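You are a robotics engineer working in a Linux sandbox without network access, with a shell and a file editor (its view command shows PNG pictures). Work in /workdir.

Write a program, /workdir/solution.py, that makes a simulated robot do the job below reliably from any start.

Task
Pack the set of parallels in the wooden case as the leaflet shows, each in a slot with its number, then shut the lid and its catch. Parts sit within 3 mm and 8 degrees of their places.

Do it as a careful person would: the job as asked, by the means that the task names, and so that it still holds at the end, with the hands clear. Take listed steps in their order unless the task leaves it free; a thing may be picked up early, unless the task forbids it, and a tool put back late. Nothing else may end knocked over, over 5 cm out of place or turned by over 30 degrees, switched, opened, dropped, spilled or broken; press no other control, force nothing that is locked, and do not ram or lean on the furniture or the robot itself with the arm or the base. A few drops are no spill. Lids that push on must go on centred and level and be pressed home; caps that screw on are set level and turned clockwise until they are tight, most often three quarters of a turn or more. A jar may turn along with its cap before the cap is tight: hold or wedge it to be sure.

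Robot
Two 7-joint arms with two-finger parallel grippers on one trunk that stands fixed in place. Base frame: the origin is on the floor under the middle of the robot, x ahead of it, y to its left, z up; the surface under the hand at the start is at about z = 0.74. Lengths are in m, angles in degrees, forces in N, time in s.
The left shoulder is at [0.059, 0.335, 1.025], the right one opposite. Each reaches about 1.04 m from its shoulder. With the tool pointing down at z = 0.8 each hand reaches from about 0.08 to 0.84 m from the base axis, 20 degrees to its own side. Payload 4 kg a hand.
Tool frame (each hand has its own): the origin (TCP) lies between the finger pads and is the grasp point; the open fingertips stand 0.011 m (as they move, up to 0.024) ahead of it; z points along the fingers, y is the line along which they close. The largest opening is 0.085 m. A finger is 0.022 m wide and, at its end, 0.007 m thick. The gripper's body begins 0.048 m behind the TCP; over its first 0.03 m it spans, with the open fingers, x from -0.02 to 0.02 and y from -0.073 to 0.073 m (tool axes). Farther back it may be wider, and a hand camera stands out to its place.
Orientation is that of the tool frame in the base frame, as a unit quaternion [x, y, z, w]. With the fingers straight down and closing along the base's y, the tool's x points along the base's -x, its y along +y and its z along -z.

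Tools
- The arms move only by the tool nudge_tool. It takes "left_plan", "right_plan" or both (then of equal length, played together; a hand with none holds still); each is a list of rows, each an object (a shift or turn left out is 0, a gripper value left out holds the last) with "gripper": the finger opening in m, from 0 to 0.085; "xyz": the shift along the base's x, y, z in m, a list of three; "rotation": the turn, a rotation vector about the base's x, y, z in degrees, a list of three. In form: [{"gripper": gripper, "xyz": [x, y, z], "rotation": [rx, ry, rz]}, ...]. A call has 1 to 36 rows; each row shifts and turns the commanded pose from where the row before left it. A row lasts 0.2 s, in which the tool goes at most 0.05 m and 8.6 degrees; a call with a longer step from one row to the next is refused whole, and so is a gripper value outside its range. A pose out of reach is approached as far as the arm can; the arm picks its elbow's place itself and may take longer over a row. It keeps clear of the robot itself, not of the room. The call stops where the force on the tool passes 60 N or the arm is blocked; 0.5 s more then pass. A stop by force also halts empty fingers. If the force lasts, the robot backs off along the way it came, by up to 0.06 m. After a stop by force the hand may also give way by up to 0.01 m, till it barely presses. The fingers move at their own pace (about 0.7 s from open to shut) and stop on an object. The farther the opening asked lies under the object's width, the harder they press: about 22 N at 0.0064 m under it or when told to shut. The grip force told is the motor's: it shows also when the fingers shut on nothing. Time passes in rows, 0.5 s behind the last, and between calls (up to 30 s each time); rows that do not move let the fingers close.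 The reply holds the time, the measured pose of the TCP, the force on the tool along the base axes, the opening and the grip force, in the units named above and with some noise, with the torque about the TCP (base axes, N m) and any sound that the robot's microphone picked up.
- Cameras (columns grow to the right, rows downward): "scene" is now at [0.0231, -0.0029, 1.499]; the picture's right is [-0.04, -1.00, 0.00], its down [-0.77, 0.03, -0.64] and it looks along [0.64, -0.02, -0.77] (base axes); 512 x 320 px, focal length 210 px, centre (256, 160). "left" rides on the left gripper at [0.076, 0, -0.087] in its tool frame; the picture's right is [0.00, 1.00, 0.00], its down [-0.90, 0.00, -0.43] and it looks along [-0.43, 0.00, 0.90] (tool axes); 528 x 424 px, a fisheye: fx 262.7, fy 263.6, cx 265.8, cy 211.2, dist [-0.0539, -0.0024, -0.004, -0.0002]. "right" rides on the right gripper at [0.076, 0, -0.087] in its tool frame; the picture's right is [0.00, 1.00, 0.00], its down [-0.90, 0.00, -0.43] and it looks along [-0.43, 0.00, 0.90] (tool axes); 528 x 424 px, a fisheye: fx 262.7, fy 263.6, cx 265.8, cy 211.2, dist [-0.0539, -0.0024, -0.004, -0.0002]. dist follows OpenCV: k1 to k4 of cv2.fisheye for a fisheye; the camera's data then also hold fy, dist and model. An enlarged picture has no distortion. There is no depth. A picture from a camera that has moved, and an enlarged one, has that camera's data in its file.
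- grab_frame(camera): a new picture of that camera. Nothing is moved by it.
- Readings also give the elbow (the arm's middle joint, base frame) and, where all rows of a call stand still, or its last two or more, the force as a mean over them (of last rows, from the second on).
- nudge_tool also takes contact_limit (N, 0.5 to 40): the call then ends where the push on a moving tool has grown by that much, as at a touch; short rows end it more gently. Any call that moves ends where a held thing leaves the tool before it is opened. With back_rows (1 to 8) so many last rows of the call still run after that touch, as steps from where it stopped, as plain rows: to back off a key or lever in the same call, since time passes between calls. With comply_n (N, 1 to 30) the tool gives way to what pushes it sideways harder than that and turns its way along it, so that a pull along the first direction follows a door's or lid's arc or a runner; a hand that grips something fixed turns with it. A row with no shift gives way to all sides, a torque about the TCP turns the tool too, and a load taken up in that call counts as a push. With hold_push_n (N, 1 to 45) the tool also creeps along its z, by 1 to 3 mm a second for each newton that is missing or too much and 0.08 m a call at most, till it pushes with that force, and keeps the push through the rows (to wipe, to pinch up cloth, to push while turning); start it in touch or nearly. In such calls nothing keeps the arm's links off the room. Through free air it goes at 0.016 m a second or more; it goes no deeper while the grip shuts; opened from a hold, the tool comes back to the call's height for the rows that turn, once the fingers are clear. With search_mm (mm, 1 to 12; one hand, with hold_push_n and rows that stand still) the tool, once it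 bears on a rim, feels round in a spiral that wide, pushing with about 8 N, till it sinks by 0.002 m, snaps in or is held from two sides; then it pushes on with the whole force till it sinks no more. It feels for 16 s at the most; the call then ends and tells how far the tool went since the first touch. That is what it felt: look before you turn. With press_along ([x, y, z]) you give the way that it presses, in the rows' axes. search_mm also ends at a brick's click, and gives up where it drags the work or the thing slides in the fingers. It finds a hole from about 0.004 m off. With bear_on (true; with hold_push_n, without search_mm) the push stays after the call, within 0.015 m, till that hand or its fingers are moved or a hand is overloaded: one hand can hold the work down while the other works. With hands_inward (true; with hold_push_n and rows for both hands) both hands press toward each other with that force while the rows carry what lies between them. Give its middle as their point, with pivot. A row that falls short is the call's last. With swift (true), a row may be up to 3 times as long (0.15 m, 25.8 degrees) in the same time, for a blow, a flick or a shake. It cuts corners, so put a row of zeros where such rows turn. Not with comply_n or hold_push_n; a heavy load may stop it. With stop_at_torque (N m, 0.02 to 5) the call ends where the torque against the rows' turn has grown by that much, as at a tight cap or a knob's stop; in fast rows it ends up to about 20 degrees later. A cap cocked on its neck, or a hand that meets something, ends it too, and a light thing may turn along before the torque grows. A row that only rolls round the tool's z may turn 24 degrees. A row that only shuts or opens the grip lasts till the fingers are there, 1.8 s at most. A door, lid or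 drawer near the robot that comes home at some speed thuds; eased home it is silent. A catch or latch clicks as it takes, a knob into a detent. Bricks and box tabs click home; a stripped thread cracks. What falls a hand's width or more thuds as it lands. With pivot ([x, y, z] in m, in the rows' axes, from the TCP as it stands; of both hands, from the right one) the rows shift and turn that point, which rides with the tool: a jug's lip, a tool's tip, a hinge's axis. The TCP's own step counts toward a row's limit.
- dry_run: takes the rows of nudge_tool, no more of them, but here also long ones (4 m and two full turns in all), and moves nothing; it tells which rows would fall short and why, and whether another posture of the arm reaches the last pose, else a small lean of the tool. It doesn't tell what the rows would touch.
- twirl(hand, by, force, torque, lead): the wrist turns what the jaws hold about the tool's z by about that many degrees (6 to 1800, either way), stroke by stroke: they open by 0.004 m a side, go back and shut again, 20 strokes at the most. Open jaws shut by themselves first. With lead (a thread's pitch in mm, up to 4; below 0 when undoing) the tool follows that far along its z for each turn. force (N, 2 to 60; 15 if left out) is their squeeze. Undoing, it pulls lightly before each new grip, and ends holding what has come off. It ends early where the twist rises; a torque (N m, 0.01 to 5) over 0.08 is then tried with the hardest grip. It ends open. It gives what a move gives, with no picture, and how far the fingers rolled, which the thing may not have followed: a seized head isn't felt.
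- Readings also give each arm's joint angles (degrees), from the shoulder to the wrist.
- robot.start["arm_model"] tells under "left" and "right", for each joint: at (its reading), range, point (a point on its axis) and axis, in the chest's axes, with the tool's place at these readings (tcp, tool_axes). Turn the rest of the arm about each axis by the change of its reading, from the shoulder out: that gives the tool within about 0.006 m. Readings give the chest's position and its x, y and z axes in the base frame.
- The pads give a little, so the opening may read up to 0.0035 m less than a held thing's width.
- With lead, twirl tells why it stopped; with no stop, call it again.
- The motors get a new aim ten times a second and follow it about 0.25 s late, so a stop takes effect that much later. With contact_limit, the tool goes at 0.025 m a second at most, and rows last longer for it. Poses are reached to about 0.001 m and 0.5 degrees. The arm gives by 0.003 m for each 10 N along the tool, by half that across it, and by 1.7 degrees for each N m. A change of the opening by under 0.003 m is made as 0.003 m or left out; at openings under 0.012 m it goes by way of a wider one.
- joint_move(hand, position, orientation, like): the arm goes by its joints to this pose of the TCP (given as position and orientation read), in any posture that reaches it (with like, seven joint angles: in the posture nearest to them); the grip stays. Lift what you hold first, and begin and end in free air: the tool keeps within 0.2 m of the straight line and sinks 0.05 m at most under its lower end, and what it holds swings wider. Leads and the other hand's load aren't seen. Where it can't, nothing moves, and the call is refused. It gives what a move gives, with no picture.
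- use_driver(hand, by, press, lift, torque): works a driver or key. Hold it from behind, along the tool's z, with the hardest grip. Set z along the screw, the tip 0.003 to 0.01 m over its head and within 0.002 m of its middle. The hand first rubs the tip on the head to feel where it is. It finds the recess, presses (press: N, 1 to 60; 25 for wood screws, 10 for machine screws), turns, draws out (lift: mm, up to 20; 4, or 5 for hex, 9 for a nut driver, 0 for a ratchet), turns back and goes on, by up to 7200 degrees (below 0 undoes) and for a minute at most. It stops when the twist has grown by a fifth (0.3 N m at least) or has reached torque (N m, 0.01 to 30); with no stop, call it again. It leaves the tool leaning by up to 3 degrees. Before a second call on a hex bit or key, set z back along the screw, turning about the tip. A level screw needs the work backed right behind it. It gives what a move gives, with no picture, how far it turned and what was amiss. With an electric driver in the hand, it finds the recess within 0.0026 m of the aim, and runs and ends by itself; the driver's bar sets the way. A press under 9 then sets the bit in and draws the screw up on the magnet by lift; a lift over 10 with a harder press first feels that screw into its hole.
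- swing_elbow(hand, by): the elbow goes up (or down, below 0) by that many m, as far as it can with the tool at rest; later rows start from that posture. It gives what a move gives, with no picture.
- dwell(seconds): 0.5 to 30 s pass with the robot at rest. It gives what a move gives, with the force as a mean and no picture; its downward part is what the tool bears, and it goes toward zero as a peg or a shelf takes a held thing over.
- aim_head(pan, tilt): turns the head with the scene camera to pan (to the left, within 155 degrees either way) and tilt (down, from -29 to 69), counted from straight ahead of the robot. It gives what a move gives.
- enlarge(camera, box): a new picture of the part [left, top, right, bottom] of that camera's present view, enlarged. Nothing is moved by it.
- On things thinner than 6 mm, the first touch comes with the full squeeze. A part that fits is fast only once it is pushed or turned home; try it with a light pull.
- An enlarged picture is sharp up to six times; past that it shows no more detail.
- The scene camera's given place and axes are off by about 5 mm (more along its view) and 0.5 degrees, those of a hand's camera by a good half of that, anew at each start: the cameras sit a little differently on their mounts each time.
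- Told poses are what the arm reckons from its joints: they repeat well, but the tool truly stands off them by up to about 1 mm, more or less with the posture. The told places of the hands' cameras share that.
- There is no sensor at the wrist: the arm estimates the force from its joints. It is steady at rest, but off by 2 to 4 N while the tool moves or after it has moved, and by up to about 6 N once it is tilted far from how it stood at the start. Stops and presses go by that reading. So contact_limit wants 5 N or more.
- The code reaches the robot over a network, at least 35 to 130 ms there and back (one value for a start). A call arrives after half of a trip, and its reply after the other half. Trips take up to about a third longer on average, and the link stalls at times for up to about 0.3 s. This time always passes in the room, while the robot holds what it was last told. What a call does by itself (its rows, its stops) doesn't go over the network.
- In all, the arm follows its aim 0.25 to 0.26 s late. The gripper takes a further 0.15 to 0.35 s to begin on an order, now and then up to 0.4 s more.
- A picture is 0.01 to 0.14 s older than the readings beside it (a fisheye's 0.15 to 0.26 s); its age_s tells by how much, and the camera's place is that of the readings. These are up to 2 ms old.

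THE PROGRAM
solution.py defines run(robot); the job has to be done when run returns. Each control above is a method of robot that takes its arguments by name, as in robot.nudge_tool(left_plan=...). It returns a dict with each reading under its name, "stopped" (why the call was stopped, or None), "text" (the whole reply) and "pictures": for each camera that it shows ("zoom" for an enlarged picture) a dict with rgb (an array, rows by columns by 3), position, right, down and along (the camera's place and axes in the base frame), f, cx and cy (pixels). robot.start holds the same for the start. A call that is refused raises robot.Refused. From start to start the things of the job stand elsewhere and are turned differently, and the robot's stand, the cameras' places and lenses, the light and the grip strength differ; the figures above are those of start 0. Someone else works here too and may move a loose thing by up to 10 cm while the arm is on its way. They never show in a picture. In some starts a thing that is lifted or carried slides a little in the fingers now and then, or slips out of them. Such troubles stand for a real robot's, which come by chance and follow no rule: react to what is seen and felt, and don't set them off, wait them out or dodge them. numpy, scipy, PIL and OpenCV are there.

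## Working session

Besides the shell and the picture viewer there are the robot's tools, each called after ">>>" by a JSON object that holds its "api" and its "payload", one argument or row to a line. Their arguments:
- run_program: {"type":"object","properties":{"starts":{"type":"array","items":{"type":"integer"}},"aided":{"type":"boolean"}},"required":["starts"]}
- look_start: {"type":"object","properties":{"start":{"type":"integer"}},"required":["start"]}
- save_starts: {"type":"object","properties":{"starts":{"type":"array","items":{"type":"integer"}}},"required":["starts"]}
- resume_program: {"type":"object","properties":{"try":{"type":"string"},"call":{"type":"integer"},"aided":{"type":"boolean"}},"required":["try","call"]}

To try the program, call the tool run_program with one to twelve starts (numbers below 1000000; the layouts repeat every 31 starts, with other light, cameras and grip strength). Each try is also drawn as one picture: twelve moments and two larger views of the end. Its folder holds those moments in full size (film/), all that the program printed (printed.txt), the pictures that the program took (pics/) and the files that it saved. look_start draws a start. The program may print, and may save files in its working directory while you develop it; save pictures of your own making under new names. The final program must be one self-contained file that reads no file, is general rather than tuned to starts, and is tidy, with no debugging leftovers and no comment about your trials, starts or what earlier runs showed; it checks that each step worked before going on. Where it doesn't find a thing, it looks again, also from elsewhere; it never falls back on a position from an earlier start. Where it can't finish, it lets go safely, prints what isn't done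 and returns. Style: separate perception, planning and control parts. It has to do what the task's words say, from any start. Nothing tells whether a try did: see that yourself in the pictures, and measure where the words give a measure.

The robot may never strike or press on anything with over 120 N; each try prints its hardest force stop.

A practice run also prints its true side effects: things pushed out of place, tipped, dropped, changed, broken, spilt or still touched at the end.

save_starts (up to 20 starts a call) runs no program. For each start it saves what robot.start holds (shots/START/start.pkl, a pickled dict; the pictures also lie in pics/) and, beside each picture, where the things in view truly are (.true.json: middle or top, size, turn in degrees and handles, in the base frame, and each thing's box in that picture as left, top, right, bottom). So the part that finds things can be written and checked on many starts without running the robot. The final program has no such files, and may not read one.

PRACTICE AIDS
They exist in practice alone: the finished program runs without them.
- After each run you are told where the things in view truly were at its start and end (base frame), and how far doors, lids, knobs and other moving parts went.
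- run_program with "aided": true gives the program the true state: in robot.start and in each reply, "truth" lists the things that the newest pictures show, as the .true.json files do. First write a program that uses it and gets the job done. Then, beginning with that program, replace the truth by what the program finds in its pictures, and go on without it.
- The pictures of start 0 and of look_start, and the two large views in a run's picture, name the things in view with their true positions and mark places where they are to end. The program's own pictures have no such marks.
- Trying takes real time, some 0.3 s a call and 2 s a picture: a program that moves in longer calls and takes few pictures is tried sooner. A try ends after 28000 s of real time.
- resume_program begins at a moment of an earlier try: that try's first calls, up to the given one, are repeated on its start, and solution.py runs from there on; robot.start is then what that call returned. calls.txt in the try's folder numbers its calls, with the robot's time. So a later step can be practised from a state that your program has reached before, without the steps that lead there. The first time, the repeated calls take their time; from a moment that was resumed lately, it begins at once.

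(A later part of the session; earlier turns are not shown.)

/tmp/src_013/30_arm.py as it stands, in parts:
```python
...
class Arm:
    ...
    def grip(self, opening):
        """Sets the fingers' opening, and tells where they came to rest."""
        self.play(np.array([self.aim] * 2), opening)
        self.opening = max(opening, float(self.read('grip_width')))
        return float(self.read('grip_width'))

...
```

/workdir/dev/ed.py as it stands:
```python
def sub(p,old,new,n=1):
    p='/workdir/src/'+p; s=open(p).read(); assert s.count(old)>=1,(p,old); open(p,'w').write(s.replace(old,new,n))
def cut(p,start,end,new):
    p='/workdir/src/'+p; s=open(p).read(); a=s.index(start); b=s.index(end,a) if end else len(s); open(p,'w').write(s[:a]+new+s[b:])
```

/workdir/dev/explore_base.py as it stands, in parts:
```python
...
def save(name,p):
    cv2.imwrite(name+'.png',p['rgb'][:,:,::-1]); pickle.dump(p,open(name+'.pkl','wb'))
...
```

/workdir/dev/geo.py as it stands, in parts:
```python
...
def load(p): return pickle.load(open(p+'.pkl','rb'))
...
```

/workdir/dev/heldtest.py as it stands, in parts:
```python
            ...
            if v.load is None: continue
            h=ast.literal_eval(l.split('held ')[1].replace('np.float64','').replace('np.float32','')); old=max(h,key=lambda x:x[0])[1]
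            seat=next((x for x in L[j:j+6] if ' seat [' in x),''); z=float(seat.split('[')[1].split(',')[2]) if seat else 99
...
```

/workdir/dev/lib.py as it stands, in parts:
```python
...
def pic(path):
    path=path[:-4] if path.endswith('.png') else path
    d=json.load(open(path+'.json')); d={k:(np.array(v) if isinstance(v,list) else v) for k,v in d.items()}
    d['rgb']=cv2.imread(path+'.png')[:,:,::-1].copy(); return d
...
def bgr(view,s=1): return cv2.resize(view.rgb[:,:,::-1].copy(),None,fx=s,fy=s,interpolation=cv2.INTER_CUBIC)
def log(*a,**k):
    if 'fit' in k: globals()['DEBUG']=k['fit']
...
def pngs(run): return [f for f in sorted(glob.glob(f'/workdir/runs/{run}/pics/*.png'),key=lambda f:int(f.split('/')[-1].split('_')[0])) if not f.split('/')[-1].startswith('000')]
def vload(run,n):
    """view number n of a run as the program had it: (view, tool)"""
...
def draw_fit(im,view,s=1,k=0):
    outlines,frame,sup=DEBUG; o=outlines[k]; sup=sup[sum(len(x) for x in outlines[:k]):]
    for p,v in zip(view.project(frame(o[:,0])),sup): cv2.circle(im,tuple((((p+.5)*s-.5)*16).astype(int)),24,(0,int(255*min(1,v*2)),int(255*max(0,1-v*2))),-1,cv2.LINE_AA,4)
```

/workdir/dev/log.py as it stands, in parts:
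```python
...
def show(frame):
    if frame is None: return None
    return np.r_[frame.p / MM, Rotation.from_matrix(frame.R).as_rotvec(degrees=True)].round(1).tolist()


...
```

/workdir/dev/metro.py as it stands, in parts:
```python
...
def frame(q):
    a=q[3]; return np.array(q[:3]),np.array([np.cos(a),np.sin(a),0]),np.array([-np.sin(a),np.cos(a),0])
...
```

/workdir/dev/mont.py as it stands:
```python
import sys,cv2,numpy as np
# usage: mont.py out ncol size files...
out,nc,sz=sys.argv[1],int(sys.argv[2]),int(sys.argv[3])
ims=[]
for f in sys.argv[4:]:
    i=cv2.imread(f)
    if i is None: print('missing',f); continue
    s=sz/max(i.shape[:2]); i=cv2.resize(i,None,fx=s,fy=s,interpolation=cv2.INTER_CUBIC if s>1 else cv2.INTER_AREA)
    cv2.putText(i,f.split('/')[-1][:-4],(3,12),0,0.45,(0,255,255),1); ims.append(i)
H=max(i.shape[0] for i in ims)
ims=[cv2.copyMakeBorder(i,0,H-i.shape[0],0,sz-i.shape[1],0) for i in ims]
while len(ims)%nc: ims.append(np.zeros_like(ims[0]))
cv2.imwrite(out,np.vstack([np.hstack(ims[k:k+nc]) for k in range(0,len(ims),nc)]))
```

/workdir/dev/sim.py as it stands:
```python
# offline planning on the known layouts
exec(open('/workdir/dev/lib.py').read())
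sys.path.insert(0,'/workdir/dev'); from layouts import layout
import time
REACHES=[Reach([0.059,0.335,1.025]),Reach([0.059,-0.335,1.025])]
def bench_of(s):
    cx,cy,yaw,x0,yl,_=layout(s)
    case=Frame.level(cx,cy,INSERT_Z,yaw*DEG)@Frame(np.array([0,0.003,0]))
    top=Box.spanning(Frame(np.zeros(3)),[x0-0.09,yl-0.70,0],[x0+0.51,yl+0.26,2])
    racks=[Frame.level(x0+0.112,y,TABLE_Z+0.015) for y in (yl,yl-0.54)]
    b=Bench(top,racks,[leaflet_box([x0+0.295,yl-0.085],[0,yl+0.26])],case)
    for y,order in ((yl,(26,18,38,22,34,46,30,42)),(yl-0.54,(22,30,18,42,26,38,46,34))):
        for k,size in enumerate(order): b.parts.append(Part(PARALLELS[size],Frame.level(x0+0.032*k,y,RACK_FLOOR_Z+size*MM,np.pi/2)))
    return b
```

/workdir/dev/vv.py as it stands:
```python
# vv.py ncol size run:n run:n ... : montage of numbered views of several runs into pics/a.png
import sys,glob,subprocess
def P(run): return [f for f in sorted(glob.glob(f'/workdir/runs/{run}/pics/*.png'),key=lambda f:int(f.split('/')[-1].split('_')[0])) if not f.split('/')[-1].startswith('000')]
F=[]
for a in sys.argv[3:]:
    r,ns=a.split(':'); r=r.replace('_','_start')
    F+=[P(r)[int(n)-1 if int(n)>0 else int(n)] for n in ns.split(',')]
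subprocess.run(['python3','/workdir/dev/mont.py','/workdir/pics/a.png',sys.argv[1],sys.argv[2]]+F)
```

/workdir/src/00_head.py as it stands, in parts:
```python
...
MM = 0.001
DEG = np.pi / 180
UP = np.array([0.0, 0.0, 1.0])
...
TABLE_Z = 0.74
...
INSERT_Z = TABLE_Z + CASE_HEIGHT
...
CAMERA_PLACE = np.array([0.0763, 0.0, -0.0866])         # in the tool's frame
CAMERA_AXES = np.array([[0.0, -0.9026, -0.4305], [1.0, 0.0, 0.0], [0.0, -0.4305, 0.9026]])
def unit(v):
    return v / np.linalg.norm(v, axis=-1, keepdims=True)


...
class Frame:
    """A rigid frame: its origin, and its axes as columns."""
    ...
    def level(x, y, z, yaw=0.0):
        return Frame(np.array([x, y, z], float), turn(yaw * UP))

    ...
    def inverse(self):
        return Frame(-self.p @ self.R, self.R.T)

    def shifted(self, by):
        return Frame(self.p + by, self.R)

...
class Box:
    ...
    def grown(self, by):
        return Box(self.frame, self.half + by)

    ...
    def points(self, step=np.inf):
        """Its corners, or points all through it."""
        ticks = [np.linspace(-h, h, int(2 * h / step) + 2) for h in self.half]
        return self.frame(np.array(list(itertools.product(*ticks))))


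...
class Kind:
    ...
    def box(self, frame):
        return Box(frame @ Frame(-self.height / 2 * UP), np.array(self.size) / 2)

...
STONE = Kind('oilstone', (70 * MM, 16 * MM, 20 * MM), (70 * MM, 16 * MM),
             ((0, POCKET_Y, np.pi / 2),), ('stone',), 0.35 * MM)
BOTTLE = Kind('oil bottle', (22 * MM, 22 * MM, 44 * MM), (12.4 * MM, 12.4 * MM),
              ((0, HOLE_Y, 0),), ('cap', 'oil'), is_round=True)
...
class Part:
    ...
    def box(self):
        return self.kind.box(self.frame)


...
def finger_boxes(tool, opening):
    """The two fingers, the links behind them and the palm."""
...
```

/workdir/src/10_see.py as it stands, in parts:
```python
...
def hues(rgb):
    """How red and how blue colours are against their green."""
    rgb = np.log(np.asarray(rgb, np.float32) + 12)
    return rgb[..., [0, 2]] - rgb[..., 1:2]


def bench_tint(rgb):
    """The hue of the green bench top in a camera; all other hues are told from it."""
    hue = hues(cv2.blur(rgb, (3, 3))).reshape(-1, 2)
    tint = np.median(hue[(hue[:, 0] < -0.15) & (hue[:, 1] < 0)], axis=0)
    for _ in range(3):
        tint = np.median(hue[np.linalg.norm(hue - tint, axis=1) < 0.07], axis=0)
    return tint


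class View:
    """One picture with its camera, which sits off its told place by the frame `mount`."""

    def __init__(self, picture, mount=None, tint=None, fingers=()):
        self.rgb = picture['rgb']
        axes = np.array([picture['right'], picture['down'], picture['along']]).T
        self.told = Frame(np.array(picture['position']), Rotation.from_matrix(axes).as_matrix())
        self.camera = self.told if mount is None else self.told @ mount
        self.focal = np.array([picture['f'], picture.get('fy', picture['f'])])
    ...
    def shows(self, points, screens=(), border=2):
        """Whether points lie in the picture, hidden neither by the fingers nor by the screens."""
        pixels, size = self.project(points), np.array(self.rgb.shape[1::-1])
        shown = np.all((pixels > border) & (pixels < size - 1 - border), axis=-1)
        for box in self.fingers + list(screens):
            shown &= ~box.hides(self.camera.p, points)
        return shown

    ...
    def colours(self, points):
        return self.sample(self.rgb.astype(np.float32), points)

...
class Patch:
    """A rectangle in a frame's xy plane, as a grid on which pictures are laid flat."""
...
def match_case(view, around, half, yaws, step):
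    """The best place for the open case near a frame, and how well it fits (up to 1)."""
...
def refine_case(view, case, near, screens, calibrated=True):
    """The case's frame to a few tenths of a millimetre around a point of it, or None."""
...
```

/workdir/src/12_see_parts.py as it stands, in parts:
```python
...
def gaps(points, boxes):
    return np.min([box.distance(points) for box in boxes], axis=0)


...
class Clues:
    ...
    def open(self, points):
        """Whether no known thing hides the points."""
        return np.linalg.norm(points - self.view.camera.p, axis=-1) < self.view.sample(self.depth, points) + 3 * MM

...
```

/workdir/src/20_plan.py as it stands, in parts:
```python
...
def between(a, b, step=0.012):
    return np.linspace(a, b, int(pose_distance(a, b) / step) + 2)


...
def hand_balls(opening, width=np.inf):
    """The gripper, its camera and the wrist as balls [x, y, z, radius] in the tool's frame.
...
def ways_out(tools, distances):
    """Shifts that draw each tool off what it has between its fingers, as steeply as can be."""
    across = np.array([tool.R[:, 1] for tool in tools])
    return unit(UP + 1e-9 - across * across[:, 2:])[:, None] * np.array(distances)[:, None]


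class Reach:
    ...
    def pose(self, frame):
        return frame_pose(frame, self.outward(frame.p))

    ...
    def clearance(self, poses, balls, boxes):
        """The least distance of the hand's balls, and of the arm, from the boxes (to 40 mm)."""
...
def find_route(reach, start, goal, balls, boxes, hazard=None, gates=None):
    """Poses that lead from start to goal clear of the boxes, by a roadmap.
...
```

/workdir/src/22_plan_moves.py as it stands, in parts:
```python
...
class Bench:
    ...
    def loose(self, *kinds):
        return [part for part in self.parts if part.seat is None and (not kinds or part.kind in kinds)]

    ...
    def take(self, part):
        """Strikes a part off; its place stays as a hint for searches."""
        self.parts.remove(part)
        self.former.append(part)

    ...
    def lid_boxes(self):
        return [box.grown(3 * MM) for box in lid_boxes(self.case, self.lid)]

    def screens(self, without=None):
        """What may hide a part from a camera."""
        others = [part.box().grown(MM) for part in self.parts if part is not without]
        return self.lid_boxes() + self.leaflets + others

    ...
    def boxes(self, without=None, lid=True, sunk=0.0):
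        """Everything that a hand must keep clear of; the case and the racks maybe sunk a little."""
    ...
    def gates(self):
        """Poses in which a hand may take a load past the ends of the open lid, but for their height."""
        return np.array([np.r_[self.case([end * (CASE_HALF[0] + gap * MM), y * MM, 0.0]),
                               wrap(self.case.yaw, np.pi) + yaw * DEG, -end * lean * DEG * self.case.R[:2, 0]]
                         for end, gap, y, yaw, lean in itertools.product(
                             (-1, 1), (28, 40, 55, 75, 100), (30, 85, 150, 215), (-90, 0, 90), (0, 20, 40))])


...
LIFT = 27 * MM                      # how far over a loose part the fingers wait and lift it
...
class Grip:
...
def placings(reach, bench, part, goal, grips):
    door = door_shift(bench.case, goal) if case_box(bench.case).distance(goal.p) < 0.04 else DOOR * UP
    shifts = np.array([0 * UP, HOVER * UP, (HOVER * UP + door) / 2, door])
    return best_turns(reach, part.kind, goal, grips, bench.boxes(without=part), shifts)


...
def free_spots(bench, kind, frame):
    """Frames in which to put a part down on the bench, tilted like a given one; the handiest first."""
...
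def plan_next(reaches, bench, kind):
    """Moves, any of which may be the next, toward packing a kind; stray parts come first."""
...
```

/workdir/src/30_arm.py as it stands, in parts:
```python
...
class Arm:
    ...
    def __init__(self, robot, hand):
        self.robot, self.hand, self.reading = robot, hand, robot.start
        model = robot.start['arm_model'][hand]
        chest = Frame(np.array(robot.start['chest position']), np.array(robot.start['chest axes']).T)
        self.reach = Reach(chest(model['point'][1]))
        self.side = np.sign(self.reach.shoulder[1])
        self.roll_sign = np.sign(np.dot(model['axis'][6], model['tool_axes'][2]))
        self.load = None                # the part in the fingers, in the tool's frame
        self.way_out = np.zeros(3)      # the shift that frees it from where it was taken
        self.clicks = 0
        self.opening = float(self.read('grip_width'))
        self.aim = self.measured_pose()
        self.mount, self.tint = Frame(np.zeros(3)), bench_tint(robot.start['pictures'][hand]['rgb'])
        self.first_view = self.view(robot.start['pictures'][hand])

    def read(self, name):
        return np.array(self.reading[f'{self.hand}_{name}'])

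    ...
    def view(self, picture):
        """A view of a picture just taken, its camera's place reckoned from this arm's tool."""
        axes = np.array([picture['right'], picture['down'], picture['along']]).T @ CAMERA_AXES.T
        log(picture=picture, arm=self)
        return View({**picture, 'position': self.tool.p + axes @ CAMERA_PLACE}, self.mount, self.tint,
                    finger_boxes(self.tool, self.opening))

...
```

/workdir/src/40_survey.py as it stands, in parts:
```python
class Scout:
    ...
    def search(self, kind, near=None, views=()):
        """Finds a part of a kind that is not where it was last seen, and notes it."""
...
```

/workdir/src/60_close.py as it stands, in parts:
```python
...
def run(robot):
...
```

```bash
cd /workdir; export OMP_NUM_THREADS=1; ls runs/027_start62/pics | head -8; python3 - <<'EOF'
exec(open('/workdir/dev/lib.py').read())
import subprocess
P=pngs('027_start62')
F=sorted(glob.glob('/workdir/runs/027_start62/pics/000*.png'))
print(F)
for n in (1,2): print(vload('027_start62',n)[0].tint)
subprocess.run(['python3','/workdir/dev/mont.py','/workdir/pics/a.png','3','520']+[f for f in F if 'scene' not in f]+[P[0],P[1],P[16],P[17]])
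EOF
grep "guess" runs/027_start62/log.txt | head
```

```text
000_left.json
000_left.png
000_right.json
000_right.png
000_scene.json
000_scene.png
004_left.json
004_left.png
['/workdir/runs/027_start62/pics/000_left.png', '/workdir/runs/027_start62/pics/000_right.png', '/workdir/runs/027_start62/pics/000_scene.png']
[-0.2305 -0.0843]
[-0.1781 -0.4055]
 129.0 v020   guess oilstone 0.26 0.41 [ 0.864 -0.175  0.75 ] [-0. -0.  1.] 0.0 True
 129.0 v020   guess oilstone 0.24 0.43 [ 0.864 -0.175  0.75 ] [-0. -0.  1.] 0.0 True
 129.0 v020   guess oilstone 0.22 0.42 [ 0.864 -0.174  0.75 ] [0. 0. 1.] 0.0 True
 129.0 v020   guess oilstone 0.15 0.38 [ 0.864 -0.175  0.752] [-0. -0.  1.] 0.0 True
 129.0 v020   guess oilstone 0.13 0.33 [ 0.864 -0.175  0.751] [0.09 0.   1.  ] 0.0 True
 129.0 v020   guess oilstone 0.11 0.34 [ 0.864 -0.175  0.752] [-0.  0.  1.] 0.0 True
 160.4 v025   guess 38 mm parallel 0.09 0.09 [0.674 0.563 0.809] [0.   0.5  0.87] 0.16 True
 160.4 v025   guess 42 mm parallel 0.08 0.08 [0.674 0.565 0.808] [0.   0.54 0.84] 0.16 True
 160.4 v025   guess 46 mm parallel 0.07 0.07 [0.65  0.547 0.87 ] [-0.59 -0.17 -0.79] 0.0 True
 160.4 v025   guess 42 mm parallel 0.07 0.07 [0.65  0.546 0.868] [-0.59 -0.17 -0.79] 0.0 True
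```

View /workdir/pics/a.png

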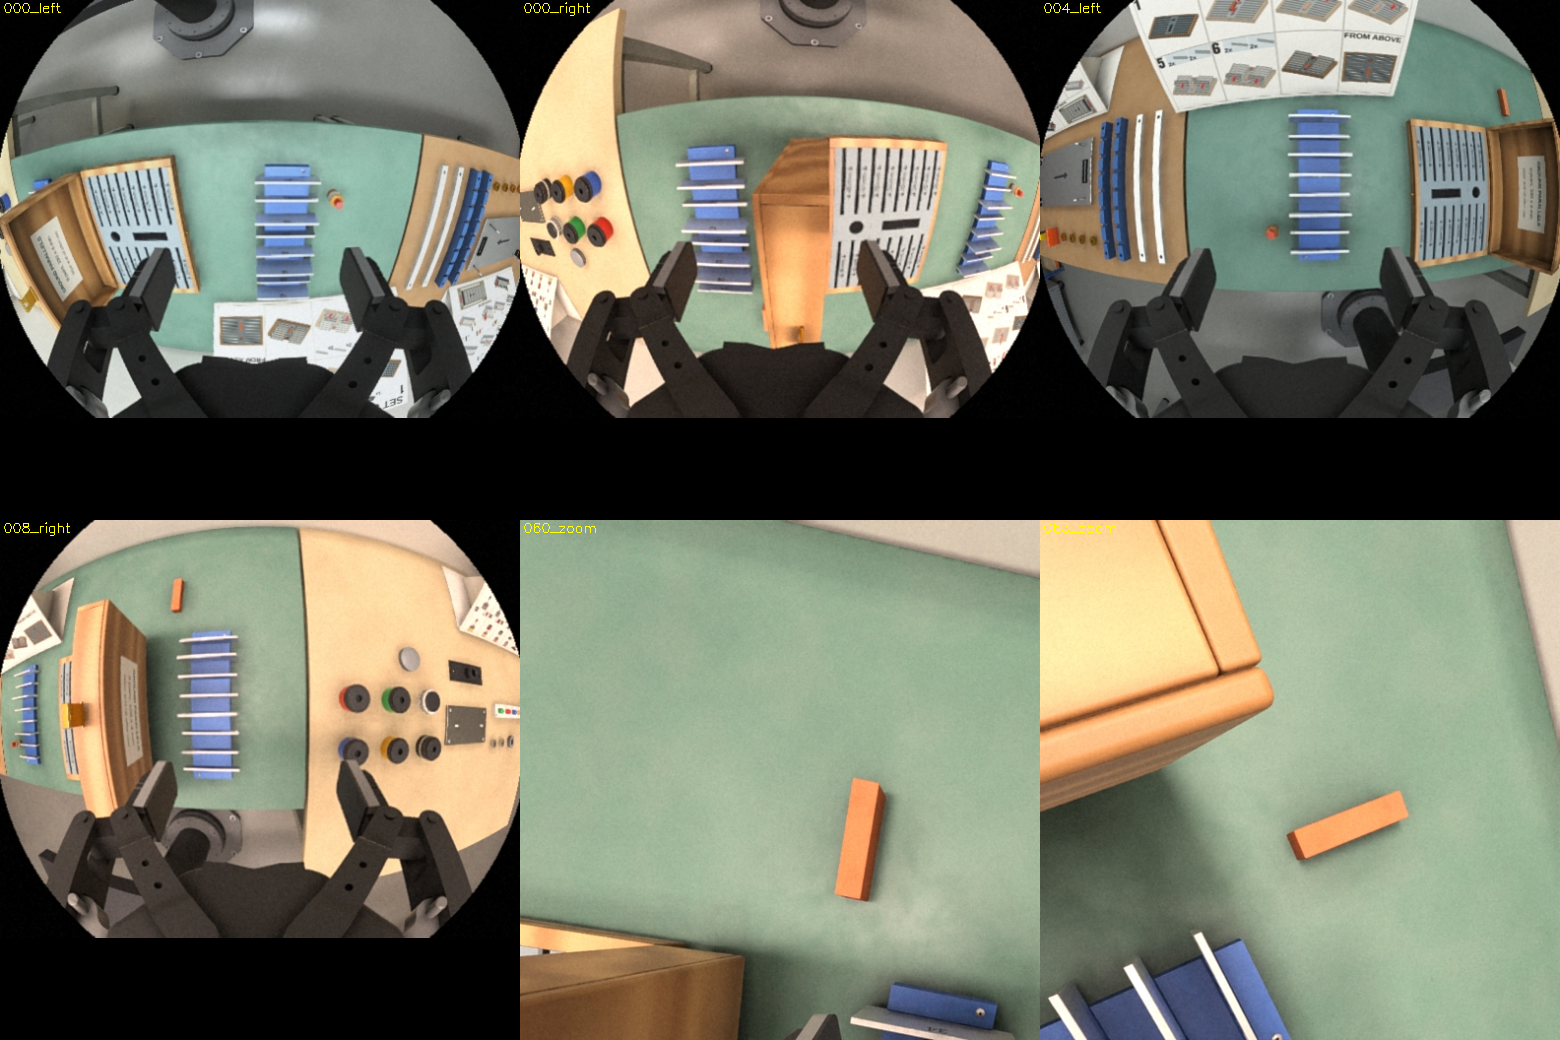

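```bash
cd /workdir; export OMP_NUM_THREADS=1; python3 dev/vv.py 3 420 027_82:2,3,21,22,23,24; grep -n "" runs/027_start82/calls.txt | awk -F: '$1>=70 && $1<=90' | cut -c1-200
```

```text
70:70 175.0 s swing_elbow
71:71 175.1 s enlarge
72:72 177.1 s nudge_tool
73:73 178.5 s nudge_tool
74:74 180.4 s nudge_tool
75:75 187.0 s nudge_tool
76:76 187.1 s enlarge
77:77 194.4 s nudge_tool
78:78 198.2 s nudge_tool
79:79 198.3 s grab_frame
80:80 200.6 s nudge_tool
81:81 200.7 s grab_frame
82:82 203.6 s nudge_tool
83:83 203.6 s grab_frame
84:84 208.2 s nudge_tool
85:85 215.3 s nudge_tool
86:86 217.2 s nudge_tool
87:87 218.6 s nudge_tool
88:88 219.8 s nudge_tool
89:89 225.4 s nudge_tool
90:90 232.3 s nudge_tool
```

View /workdir/pics/a.png

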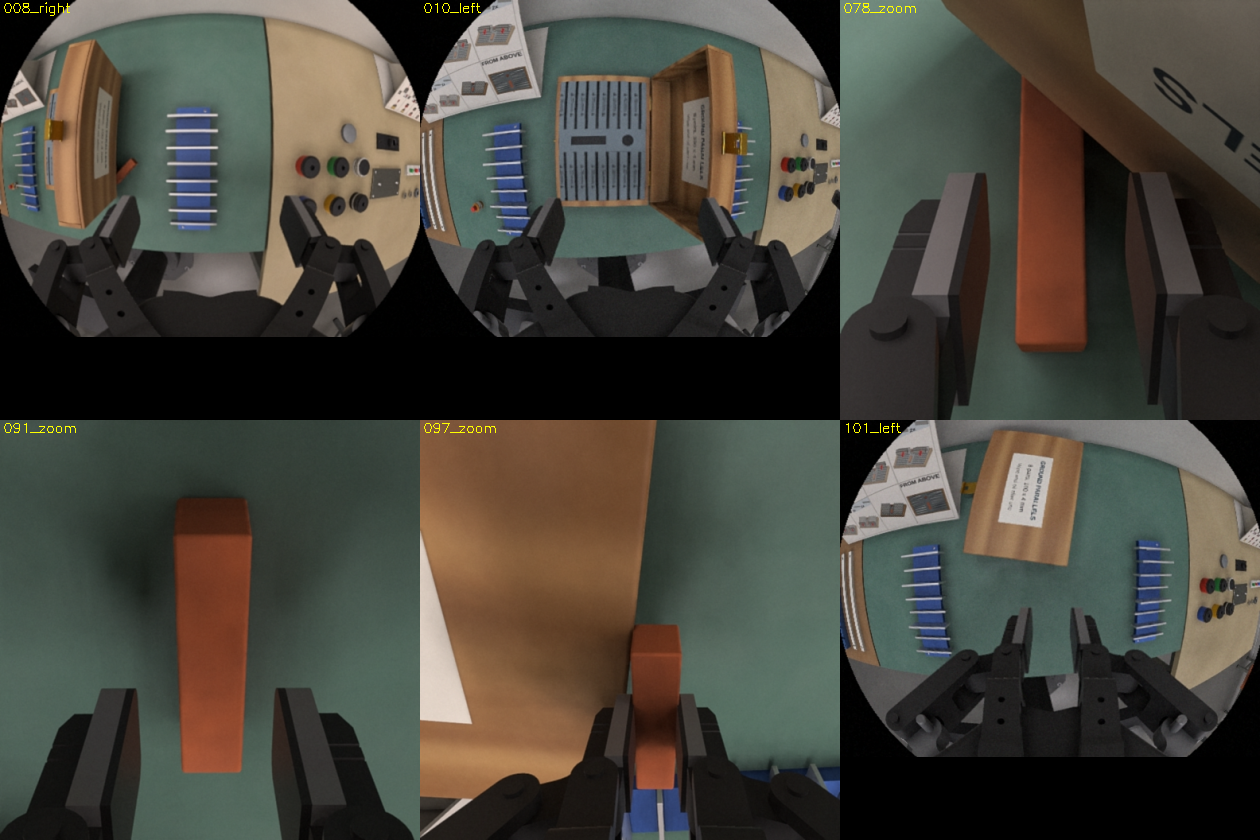

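>>> {"api": "save_starts", "payload": {
  "starts": [100,101,102,103,104,105,106,107,108,109,110,111,112,113,114,115,116,117,118,119]
}}

```text
shots/100: start.pkl, pics/000_scene.true.json, pics/000_right.true.json, pics/000_left.true.json
shots/101: start.pkl, pics/000_scene.true.json, pics/000_right.true.json, pics/000_left.true.json
shots/102: start.pkl, pics/000_scene.true.json, pics/000_right.true.json, pics/000_left.true.json
shots/103: start.pkl, pics/000_scene.true.json, pics/000_right.true.json, pics/000_left.true.json
shots/104: start.pkl, pics/000_scene.true.json, pics/000_right.true.json, pics/000_left.true.json
shots/105: start.pkl, pics/000_scene.true.json, pics/000_right.true.json, pics/000_left.true.json
shots/106: start.pkl, pics/000_scene.true.json, pics/000_right.true.json, pics/000_left.true.json
shots/107: start.pkl, pics/000_scene.true.json, pics/000_right.true.json, pics/000_left.true.json
shots/108: start.pkl, pics/000_scene.true.json, pics/000_right.true.json, pics/000_left.true.json
shots/109: start.pkl, pics/000_scene.true.json, pics/000_right.true.json, pics/000_left.true.json
shots/110: start.pkl, pics/000_scene.true.json, pics/000_right.true.json, pics/000_left.true.json
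shots/111: start.pkl, pics/000_scene.true.json, pics/000_right.true.json, pics/000_left.true.json
shots/112: start.pkl, pics/000_scene.true.json, pics/000_right.true.json, pics/000_left.true.json
shots/113: start.pkl, pics/000_scene.true.json, pics/000_right.true.json, pics/000_left.true.json
shots/114: start.pkl, pics/000_scene.true.json, pics/000_right.true.json, pics/000_left.true.json
shots/115: start.pkl, pics/000_scene.true.json, pics/000_right.true.json, pics/000_left.true.json
shots/116: start.pkl, pics/000_scene.true.json, pics/000_right.true.json, pics/000_left.true.json
shots/117: start.pkl, pics/000_scene.true.json, pics/000_right.true.json, pics/000_left.true.json
shots/118: start.pkl, pics/000_scene.true.json, pics/000_right.true.json, pics/000_left.true.json
shots/119: start.pkl, pics/000_scene.true.json, pics/000_right.true.json, pics/000_left.true.json
```

```bash
cd /workdir; export OMP_NUM_THREADS=1; grep -B2 -A2 "TROUBLE" runs/027_start89/log.txt | cut -c1-220; grep -v "stage\| held\|  guess" runs/027_start82/log.txt | grep -B6 -m1 "no place" | cut -c1-220; sed -n 60,69p runs/027_start82/calls.txt; cat > /tmp/t42.py <<'EOF'
exec(open('/workdir/dev/sim.py').read())
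v,tool=vload('027_start82',21); b=v.bench; part=b.loose(STONE)[0]
print(show(b.case.inverse()@part.frame))
m=plan_next(REACHES,b,STONE)[0]; print(m.cost,m.seat,show(m.goal),show(m.start@m.grip.tool), show(tool))
pts=part.box().points(0.005)
for h in (0,5,10,20,27): print(h,gaps(pts+h*MM*UP,lid_boxes(b.case,b.lid)).min())
b.take(part); held=Part(STONE,m.grip.tool.inverse()); p=held.box().points(15*MM)
balls=np.vstack([hand_balls(0.016),np.c_[p,np.zeros(len(p))]]); r=m.reach
start=r.pose((m.start@m.grip.tool).shifted(ways_out([m.start@m.grip.tool],[LIFT])[0,0])); goal=r.pose(m.goal.shifted(LIFT*UP)@m.grip.tool)
route=find_route(r,start,goal,balls,b.boxes(),b.hazard,b.gates())
print(start); 
for a,c in zip([start]+route,route): print(c,(r.clearance(between(a,c),balls,b.boxes())/MM).round())
EOF
python3 /tmp/t42.py
```

```text
 663.6 v074 CASE AGAIN None
 667.1 v074 !! right None [] OUT OF REACH [ 41.6  59.8  55.    2.4 -52.8  98.5 -39.4]
 667.1 v074 TROUBLE the right arm was stopped on its way
 675.3 v075 TAKE 22 mm parallel left [0.1, -0.1, -0.0, 0.0, -0.0, 0.0] 0.63 cost 1.55 grip [0.0, 0.0, 11.4]
 678.8 v075   pinch 0.004 [1.6 1.2 2.5]
1440.9 v130   pinch 0.004 [-1.8 -1.4  1.5]
1454.4 v131   case None
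1465.7 v132 CASE AGAIN None
1468.2 v133 CASE AGAIN None
1471.1 v134 CASE AGAIN None
1471.1 v134 TROUBLE the case was not found again
1471.1 v134 TROUBLE there is no place to put the 22 mm parallel down
60 149.2 s enlarge
61 151.2 s nudge_tool
62 152.6 s nudge_tool
63 154.5 s nudge_tool
64 158.7 s nudge_tool
65 161.1 s swing_elbow
66 163.0 s nudge_tool
67 164.8 s nudge_tool
68 166.0 s nudge_tool
69 173.3 s nudge_tool
[79.15, 165.93, -7.98, 0.0, 0.0, -45.84]
4.597297186702637 None [500.0, -160.0, 760.0, 0.0, 0.0, 90.0] [616.22, -159.76, 773.31, -53.5, -120.89, -24.95] [617.2, -159.9, 799.8, -53.41, -120.98, -24.95]
0 0.0001164019723263088
5 -0.003642152886945562
10 -0.0036875149115095313
20 -0.003749940204440877
27 -0.003656302265043859
[ 0.6162 -0.1598  0.8003  2.3083 -0.5868  0.6459]
[ 0.5534 -0.296   0.8508  2.0234 -0.3733  0.5867] [-7. -6. -5.  2.  9. 16. 23. 21. 13.  6.  7. 10. 11. 15. 18. 22. 26. 28. 30.]
[ 0.5337 -0.2227  0.8358  1.9302 -0.3279  0.746 ] [30. 29. 30. 31. 31. 31. 31. 30. 30. 30.]
[ 0.5    -0.1895  0.8003  1.5708  0.      0.8727] [30. 28. 27. 27. 28. 28. 27. 27. 26. 26. 27. 27. 27.]
```

>>> {"api": "save_starts", "payload": {
  "starts": [120,121,122,123,124,125,126,127,128,129,130,131,132,133,134,135,136,137,138,139]
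}}

```text
shots/120: start.pkl, pics/000_scene.true.json, pics/000_right.true.json, pics/000_left.true.json
shots/121: start.pkl, pics/000_scene.true.json, pics/000_right.true.json, pics/000_left.true.json
shots/122: start.pkl, pics/000_scene.true.json, pics/000_right.true.json, pics/000_left.true.json
shots/123: start.pkl, pics/000_scene.true.json, pics/000_right.true.json, pics/000_left.true.json
shots/124: start.pkl, pics/000_scene.true.json, pics/000_right.true.json, pics/000_left.true.json
shots/125: start.pkl, pics/000_scene.true.json, pics/000_right.true.json, pics/000_left.true.json
shots/126: start.pkl, pics/000_scene.true.json, pics/000_right.true.json, pics/000_left.true.json
shots/127: start.pkl, pics/000_scene.true.json, pics/000_right.true.json, pics/000_left.true.json
shots/128: start.pkl, pics/000_scene.true.json, pics/000_right.true.json, pics/000_left.true.json
shots/129: start.pkl, pics/000_scene.true.json, pics/000_right.true.json, pics/000_left.true.json
shots/130: start.pkl, pics/000_scene.true.json, pics/000_right.true.json, pics/000_left.true.json
shots/131: start.pkl, pics/000_scene.true.json, pics/000_right.true.json, pics/000_left.true.json
shots/132: start.pkl, pics/000_scene.true.json, pics/000_right.true.json, pics/000_left.true.json
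shots/133: start.pkl, pics/000_scene.true.json, pics/000_right.true.json, pics/000_left.true.json
shots/134: start.pkl, pics/000_scene.true.json, pics/000_right.true.json, pics/000_left.true.json
shots/135: start.pkl, pics/000_scene.true.json, pics/000_right.true.json, pics/000_left.true.json
shots/136: start.pkl, pics/000_scene.true.json, pics/000_right.true.json, pics/000_left.true.json
shots/137: start.pkl, pics/000_scene.true.json, pics/000_right.true.json, pics/000_left.true.json
shots/138: start.pkl, pics/000_scene.true.json, pics/000_right.true.json, pics/000_left.true.json
shots/139: start.pkl, pics/000_scene.true.json, pics/000_right.true.json, pics/000_left.true.json
```

>>> {"api": "save_starts", "payload": {
  "starts": [140,141,142,143,144,145,146,147,148,149,150,151,152,153,154,155,156,157,158,159]
}}

```text
shots/140: start.pkl, pics/000_scene.true.json, pics/000_right.true.json, pics/000_left.true.json
shots/141: start.pkl, pics/000_scene.true.json, pics/000_right.true.json, pics/000_left.true.json
shots/142: start.pkl, pics/000_scene.true.json, pics/000_right.true.json, pics/000_left.true.json
shots/143: start.pkl, pics/000_scene.true.json, pics/000_right.true.json, pics/000_left.true.json
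shots/144: start.pkl, pics/000_scene.true.json, pics/000_right.true.json, pics/000_left.true.json
shots/145: start.pkl, pics/000_scene.true.json, pics/000_right.true.json, pics/000_left.true.json
shots/146: start.pkl, pics/000_scene.true.json, pics/000_right.true.json, pics/000_left.true.json
shots/147: start.pkl, pics/000_scene.true.json, pics/000_right.true.json, pics/000_left.true.json
shots/148: start.pkl, pics/000_scene.true.json, pics/000_right.true.json, pics/000_left.true.json
shots/149: start.pkl, pics/000_scene.true.json, pics/000_right.true.json, pics/000_left.true.json
shots/150: start.pkl, pics/000_scene.true.json, pics/000_right.true.json, pics/000_left.true.json
shots/151: start.pkl, pics/000_scene.true.json, pics/000_right.true.json, pics/000_left.true.json
shots/152: start.pkl, pics/000_scene.true.json, pics/000_right.true.json, pics/000_left.true.json
shots/153: start.pkl, pics/000_scene.true.json, pics/000_right.true.json, pics/000_left.true.json
shots/154: start.pkl, pics/000_scene.true.json, pics/000_right.true.json, pics/000_left.true.json
shots/155: start.pkl, pics/000_scene.true.json, pics/000_right.true.json, pics/000_left.true.json
shots/156: start.pkl, pics/000_scene.true.json, pics/000_right.true.json, pics/000_left.true.json
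shots/157: start.pkl, pics/000_scene.true.json, pics/000_right.true.json, pics/000_left.true.json
shots/158: start.pkl, pics/000_scene.true.json, pics/000_right.true.json, pics/000_left.true.json
shots/159: start.pkl, pics/000_scene.true.json, pics/000_right.true.json, pics/000_left.true.json
```

```bash
cd /workdir; export OMP_NUM_THREADS=1; cat > /tmp/t43.py <<'EOF'
exec(open('/workdir/dev/lib.py').read())
from scipy.ndimage import gaussian_filter, maximum_filter
def new_tint(view):
    patch=Patch(Frame.level(0.65,0.0,TABLE_Z),(0.25,0.45),4*MM)
    rgb=view.colours(patch.points)[view.shows(patch.points)]
    hue=hues(rgb[rgb.max(axis=-1)>45])
    ticks=np.arange(-0.9,0.9,0.02)
    counts=cv2.GaussianBlur(np.histogram2d(*hue.T,bins=ticks)[0],(0,0),1.5)
    common=ticks[np.argwhere(counts>0.15*counts.max())]+0.01
    tint=common[np.argmin(common@[2,1])]
    for _ in range(6): tint=np.median(hue[np.linalg.norm(hue-tint,axis=1)<0.07],axis=0)
    return tint,np.mean(np.linalg.norm(hue-tint,axis=1)<0.07),np.median(rgb[rgb.max(axis=-1)>45][np.linalg.norm(hue-tint,axis=1)<0.07][:,1])
if __name__=='__main__':
    D={}
    for d in glob.glob('/workdir/shots/*')+glob.glob('/workdir/runs/*_start*'):
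        s=int(d.split('/')[-1].split('start')[-1])
        if '/runs/' in d and d.split('/')[-1][:3] in ('023','024','025'): continue
        if glob.glob(d+'/pics/000_left.png'): D.setdefault(s,d)
    rows=[]
    for s,d in sorted(D.items()):
        for h in ('left','right'):
            p=pic(f'{d}/pics/000_{h}'); v=View(p); v.fingers=finger_boxes(v.told@Frame(CAMERA_PLACE,CAMERA_AXES).inverse(),0.085)
            t,share,g=new_tint(v); o=bench_tint(p['rgb'])
            rows.append((s,h=='right',*t,share,g,np.linalg.norm(t-o)))
    R=np.array(rows); np.save('/tmp/tints.npy',R); print(len(R))
    print('pct',np.percentile(R[:,2:],[0,2,50,98,100],axis=0))
    print('differs',R[R[:,6]>0.03])
    for k,name in ((2,'red'),(3,'blue'),(4,'share'),(5,'green level')):
        o=np.argsort(R[:,k]); print(name,[(int(r[0]),int(r[1]),round(r[k],2)) for r in R[np.r_[o[:4],o[-4:]]]])
EOF
python3 /tmp/t43.py 2>&1 | sed 's/np.float64//g'
```

```text
270
pct [[ -0.3538  -0.2244   0.3068 109.4746   0.0016]
 [ -0.284   -0.1815   0.3187 114.5563   0.0026]
 [ -0.225   -0.1128   0.4627 144.2754   0.0056]
 [ -0.1603  -0.061    0.6074 182.2917   0.0096]
 [ -0.1151  -0.0446   0.6181 206.0684   0.2538]]
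differs [[ 62.       1.      -0.1151  -0.1597   0.4067 181.4805   0.2538]]
red [(123, 0, (-0.35)), (32, 1, (-0.32)), (2, 0, (-0.32)), (142, 1, (-0.31)), (33, 0, (-0.15)), (13, 0, (-0.15)), (128, 0, (-0.13)), (62, 1, (-0.12))]
blue [(33, 0, (-0.22)), (22, 1, (-0.2)), (22, 0, (-0.19)), (33, 1, (-0.18)), (32, 1, (-0.06)), (142, 1, (-0.06)), (127, 0, (-0.05)), (101, 0, (-0.04))]
share [(139, 0, (0.31)), (23, 0, (0.31)), (21, 0, (0.31)), (46, 0, (0.31)), (20, 1, (0.61)), (143, 1, (0.61)), (51, 1, (0.61)), (81, 1, (0.62))]
green level [(151, 1, (109.47)), (4, 0, (110.0)), (135, 1, (110.57)), (33, 1, (112.52)), (72, 0, (188.02)), (106, 0, (189.27)), (118, 0, (190.5)), (121, 0, (206.07))]
```

```bash
cd /workdir; export OMP_NUM_THREADS=1; cat > /tmp/e3.py <<'EOF'
exec(open('/workdir/dev/ed.py').read())
cut('10_see.py','def bench_tint','class View','''def bench_tint(view):
    """The hue of the green bench top in a camera; all other hues are told from it.

    Of the hues that are common where the bench is, it is the least red and blue.
    """
    points = Patch(Frame.level(0.65, 0.0, TABLE_Z), (0.25, 0.45), 4 * MM).points
    rgb = view.colours(points)
    hue, ticks = hues(rgb[view.shows(points) & (rgb.max(axis=-1) > 45)]), np.arange(-0.9, 0.9, 0.02)
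    counts = cv2.GaussianBlur(np.histogram2d(*hue.T, bins=ticks)[0], (0, 0), 1.5)
    common = ticks[np.argwhere(counts > 0.15 * counts.max())] + 0.01
    tint = common[np.argmin(common @ [2, 1])]
    for _ in range(6):
        tint = np.median(hue[np.linalg.norm(hue - tint, axis=1) < 0.07], axis=0)
    return tint


''')
sub('30_arm.py','''        self.mount, self.tint = Frame(np.zeros(3)), bench_tint(robot.start['pictures'][hand]['rgb'])
        self.first_view = self.view(robot.start['pictures'][hand])
''','''        self.mount, self.tint = Frame(np.zeros(3)), None
        self.first_view = self.view(robot.start['pictures'][hand])
        self.tint = self.first_view.tint = bench_tint(self.first_view)
''')
EOF
python3 /tmp/e3.py
cat >> dev/lib.py <<'EOF'
def run_tint(run,hand):
    v=View(pic(f'/workdir/runs/{run}/pics/000_{hand}')); v.fingers=finger_boxes(v.told@Frame(CAMERA_PLACE,CAMERA_AXES).inverse(),0.085)
    return bench_tint(v)
def vload2(run,n):
    """like vload, with the tint worked out anew"""
    v,tool=vload(run,n); v.hand=pickle.load(open(f'/workdir/runs/{run}/v{n:03d}.pkl','rb'))[1]; v.tint=run_tint(run,v.hand); return v,tool
EOF
cat > /tmp/t44.py <<'EOF'
exec(open('/workdir/dev/lib.py').read())
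import re
rows=[]
for run in sorted(glob.glob('/workdir/runs/02[1267]_*')):
    L=open(run+'/log.txt').read(); run=run.split('/')[-1]
    for name,kind in (('oilstone',STONE),('oil bottle',BOTTLE)):
        m=re.search(r'v(\d+) TAKE '+name+r' .*\] (0\.[3-9]\d*) cost',L)
        if run=='027_start62' and kind is STONE:
            v=vload2(run,17)[0]; f=Frame.level(0.864,-0.175,0.76,0.0)
        elif m:
            n=int(m.group(1)); f=vload2(run,n)[0].bench.loose(kind)[0].frame
            k=[int(x) for x in re.findall(r'v(\d+) FOUND '+name,L) if int(x)<n][-1]; v=vload2(run,k-1)[0]
        else: continue
        pts=Patch(f,(3*MM,3*MM) if kind.is_round or run=='027_start62' else (25*MM,4*MM),MM).points
        c=np.median(v.colours(pts).reshape(-1,3),axis=0)
        hue=hues(v.rgb); g=np.median(v.rgb[np.linalg.norm(hue-v.tint,axis=-1)<0.07][:,1])
        r=[run,name,v.hand,g,c.round(),(hues(c)-v.tint).round(2)]
        if kind.is_round:
            e=unit((v.camera.p-f.p)*[1,1,0]); pts=(f.p+11*MM*e-np.linspace(22,38,9)[:,None]*MM*UP)[None]
            c=np.median(v.colours(pts).reshape(-1,3),axis=0); r+=[c.round(),(hues(c)-v.tint).round(2)]
        rows.append(r)
for name in ('oilstone','oil bottle'):
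    R=sorted([r for r in rows if r[1]==name],key=lambda r:r[4][0])
    for r in R[:5]+R[len(R)//2:len(R)//2+2]+R[-9:]: print(*r)
EOF
python3 /tmp/t44.py
```

```text
026_start76 oilstone right 99.0 [0. 0. 0.] [0.28 0.12]
027_start82 oilstone right 87.0 [83. 41. 26.] [ 0.78 -0.24]
022_start70 oilstone right 108.0 [149.  82.  49.] [ 0.8 -0.3]
021_start7 oilstone right 102.0 [154.  83.  49.] [ 0.81 -0.3 ]
027_start83 oilstone right 117.0 [164.  92.  60.] [ 0.8  -0.28]
022_start65 oilstone right 155.0 [217. 119.  73.] [ 0.77 -0.32]
022_start71 oilstone right 129.0 [217. 124.  76.] [ 0.77 -0.3 ]
027_start69 oilstone right 146.0 [224. 133.  83.] [ 0.73 -0.31]
027_start78 oilstone right 125.0 [228. 119.  74.] [ 0.79 -0.29]
027_start84 oilstone right 143.0 [236. 135.  82.] [ 0.73 -0.31]
027_start80 oilstone right 144.0 [238. 130.  81.] [ 0.77 -0.3 ]
026_start77 oilstone right 151.0 [239. 141.  94.] [ 0.73 -0.3 ]
026_start81 oilstone right 158.0 [242. 148.  95.] [ 0.68 -0.28]
022_start72 oilstone right 154.0 [251. 148.  96.] [ 0.69 -0.28]
021_start16 oilstone right 160.0 [253. 141.  84.] [ 0.76 -0.32]
027_start62 oilstone right 178.0 [254. 166. 104.] [ 0.52 -0.27]
026_start87 oil bottle left 126.0 [156.  59.  52.] [ 1.13 -0.01] [ 97. 103.  92.] [0.22 0.  ]
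026_start75 oil bottle left 103.0 [176.  69.  59.] [1.06 0.01] [77. 78. 65.] [ 0.21 -0.01]
022_start70 oil bottle left 122.0 [185.  78.  69.] [1.   0.03] [112. 105.  90.] [ 0.27 -0.01]
027_start82 oil bottle left 104.0 [185.  73.  69.] [1.07 0.01] [100.  89.  81.] [ 0.34 -0.01]
027_start84 oil bottle left 107.0 [185.  80.  69.] [0.95 0.01] [113. 110.  93.] [ 0.21 -0.  ]
026_start81 oil bottle left 140.0 [225. 109.  93.] [0.87 0.01] [83. 83. 74.] [0.21 0.06]
027_start78 oil bottle left 133.0 [225. 101.  90.] [0.99 0.03] [115. 117. 105.] [0.23 0.03]
021_start0 oil bottle left 144.0 [234. 109. 101.] [0.94 0.01] [115. 118. 108.] [ 0.2 -0. ]
022_start71 oil bottle left 143.0 [242. 117. 101.] [0.9  0.02] [111. 108.  89.] [ 0.24 -0.02]
021_start5 oil bottle left 153.0 [248. 103.  92.] [1.05 0.01] [90. 95. 94.] [0.18 0.09]
022_start72 oil bottle left 162.0 [249. 107.  96.] [ 1.   -0.01] [89. 90. 80.] [ 0.2  -0.01]
027_start62 oil bottle left 167.0 [250. 128. 119.] [0.86 0.01] [129. 136. 131.] [0.18 0.05]
022_start68 oil bottle left 167.0 [253. 116.  99.] [0.92 0.01] [123. 124. 101.] [ 0.18 -0.03]
026_start79 oil bottle left 151.0 [253. 104.  92.] [1.01 0.02] [174. 165. 144.] [ 0.23 -0.  ]
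021_start16 oil bottle left 178.0 [255. 139. 122.] [0.78 0.02] [157. 157. 134.] [ 0.21 -0.  ]
027_start69 oil bottle left 161.0 [255. 129. 117.] [0.91 0.01] [85. 68. 43.] [ 0.46 -0.27]
```

```bash
cd /workdir; export OMP_NUM_THREADS=1; awk '$1>=635 && $1<=700' runs/027_start89/log.txt | grep -v stage | cut -c1-200; cat > /tmp/t45.py <<'EOF'
exec(open('/workdir/dev/sim.py').read())
v,tool=vload('027_start89',73); b=v.bench
box=v.load.kind.box(tool@v.load.frame).grown(2*MM)
c=refine_case(v,b.case,box.frame.p,b.screens()+[box]); print(c, len(DEBUG[2]), np.mean(DEBUG[2]>0.3), show(b.case.inverse()@DEBUG[1]))
im=bgr(v,1.4); draw_fit(im,v,1.4)
v2,_=vload('027_start89',74); im2=bgr(v2,1.4); im2=cv2.copyMakeBorder(im2,0,im.shape[0]-im2.shape[0],0,0,0)
cv2.imwrite('/workdir/pics/a.png',np.hstack([im,im2]))
bench=Frame.level(0.65,0,INSERT_Z); s,rough=match_case(v2,bench,0.47,np.arange(0,360,3)*DEG,3*MM); print(s,show(b.case.inverse()@rough))
s,c=match_case(v2,rough,0.2,[side+k*DEG for side in (0,np.pi) for k in range(-3,4)],1.5*MM); print(s,show(b.case.inverse()@c))
v,tool=vload('027_start82',131); b=v.bench; load=v.load; print(show(load.frame),load.kind.name)
spots=free_spots(b,load.kind,Frame(tool.p)); print(len(spots))
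grip=Grip(load.frame.inverse(),0.004)
for r in REACHES: print([round(float(placings(r,b,load,g,[grip])[0][0]),1) for g in spots[:30]], sum(np.isfinite(placings(r,b,load,g,[grip])[0][0]) for g in spots))
print([g.p[:2].round(2).tolist() for g in spots[:30]], pickle.load(open('/workdir/runs/027_start82/v131.pkl','rb'))[1])
EOF
python3 /tmp/t45.py
```

```text
 644.0 v071   case [0.7, -1.3, -0.1, 0.0, 0.0, -0.1]
 644.0 v071   held [(0.68, [-0.1, -0.1, -0.2, -0.0, -0.0, 0.1]), (0.63, [-0.4, -0.2, -0.8, -0.0, 0.0, 0.1]), (0.53, [-0.5, -0.1, -1.5, -0.0, 1.0, 0.0])]
 647.0 v072   case [-0.3, 0.2, -0.1, 0.0, 0.0, -0.1]
 647.0 v072   held [(0.71, [-0.2, -0.2, -0.0, -0.0, -0.0, 0.0]), (0.65, [-0.5, -0.2, -0.8, -0.0, 0.1, 0.0]), (0.56, [-0.3, -0.2, -1.2, -0.0, 1.2, 0.0])]
 654.3 v072   seat [0.8, 0.3, -0.1, -0.2, -0.4, -0.2] [-3.  -4.6  9. ]
 660.3 v073   case None
 663.6 v074 CASE AGAIN None
 667.1 v074 !! right None [] OUT OF REACH [ 41.6  59.8  55.    2.4 -52.8  98.5 -39.4]
 667.1 v074 TROUBLE the right arm was stopped on its way
 675.3 v075 TAKE 22 mm parallel left [0.1, -0.1, -0.0, 0.0, -0.0, 0.0] 0.63 cost 1.55 grip [0.0, 0.0, 11.4]
 678.8 v075   pinch 0.004 [1.6 1.2 2.5]
 684.7 v076   case [-0.0, 0.5, 0.0, 0.0, 0.0, 0.2]
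 684.7 v076   held [(0.56, [0.0, -0.2, -0.6, 0.0, -0.1, 0.2]), (0.52, [-0.1, -0.2, -0.9, 0.0, -0.0, 0.1]), (0.42, [-0.0, -0.2, -0.6, 0.0, -0.3, 0.1])]
 687.6 v077   case [0.3, 0.1, -0.0, 0.0, 0.0, -0.1]
 687.6 v077   held [(0.63, [0.2, -0.2, -0.5, -0.0, -0.0, 0.2]), (0.6, [0.0, -0.1, -0.8, -0.0, 0.0, 0.2]), (0.48, [0.0, -0.1, -0.9, -0.0, 0.1, 0.1])]
 694.9 v077   seat [1.2, -0.2, -0.1, -0.1, -0.1, 0.2] [0.6 2.  2.9]Traceback (most recent call last):
  File "/tmp/t45.py", line 3, in <module>
    box=v.load.kind.box(tool@v.load.frame).grown(2*MM)
        ^^^^^^^^^^^
AttributeError: 'NoneType' object has no attribute 'kind'
```

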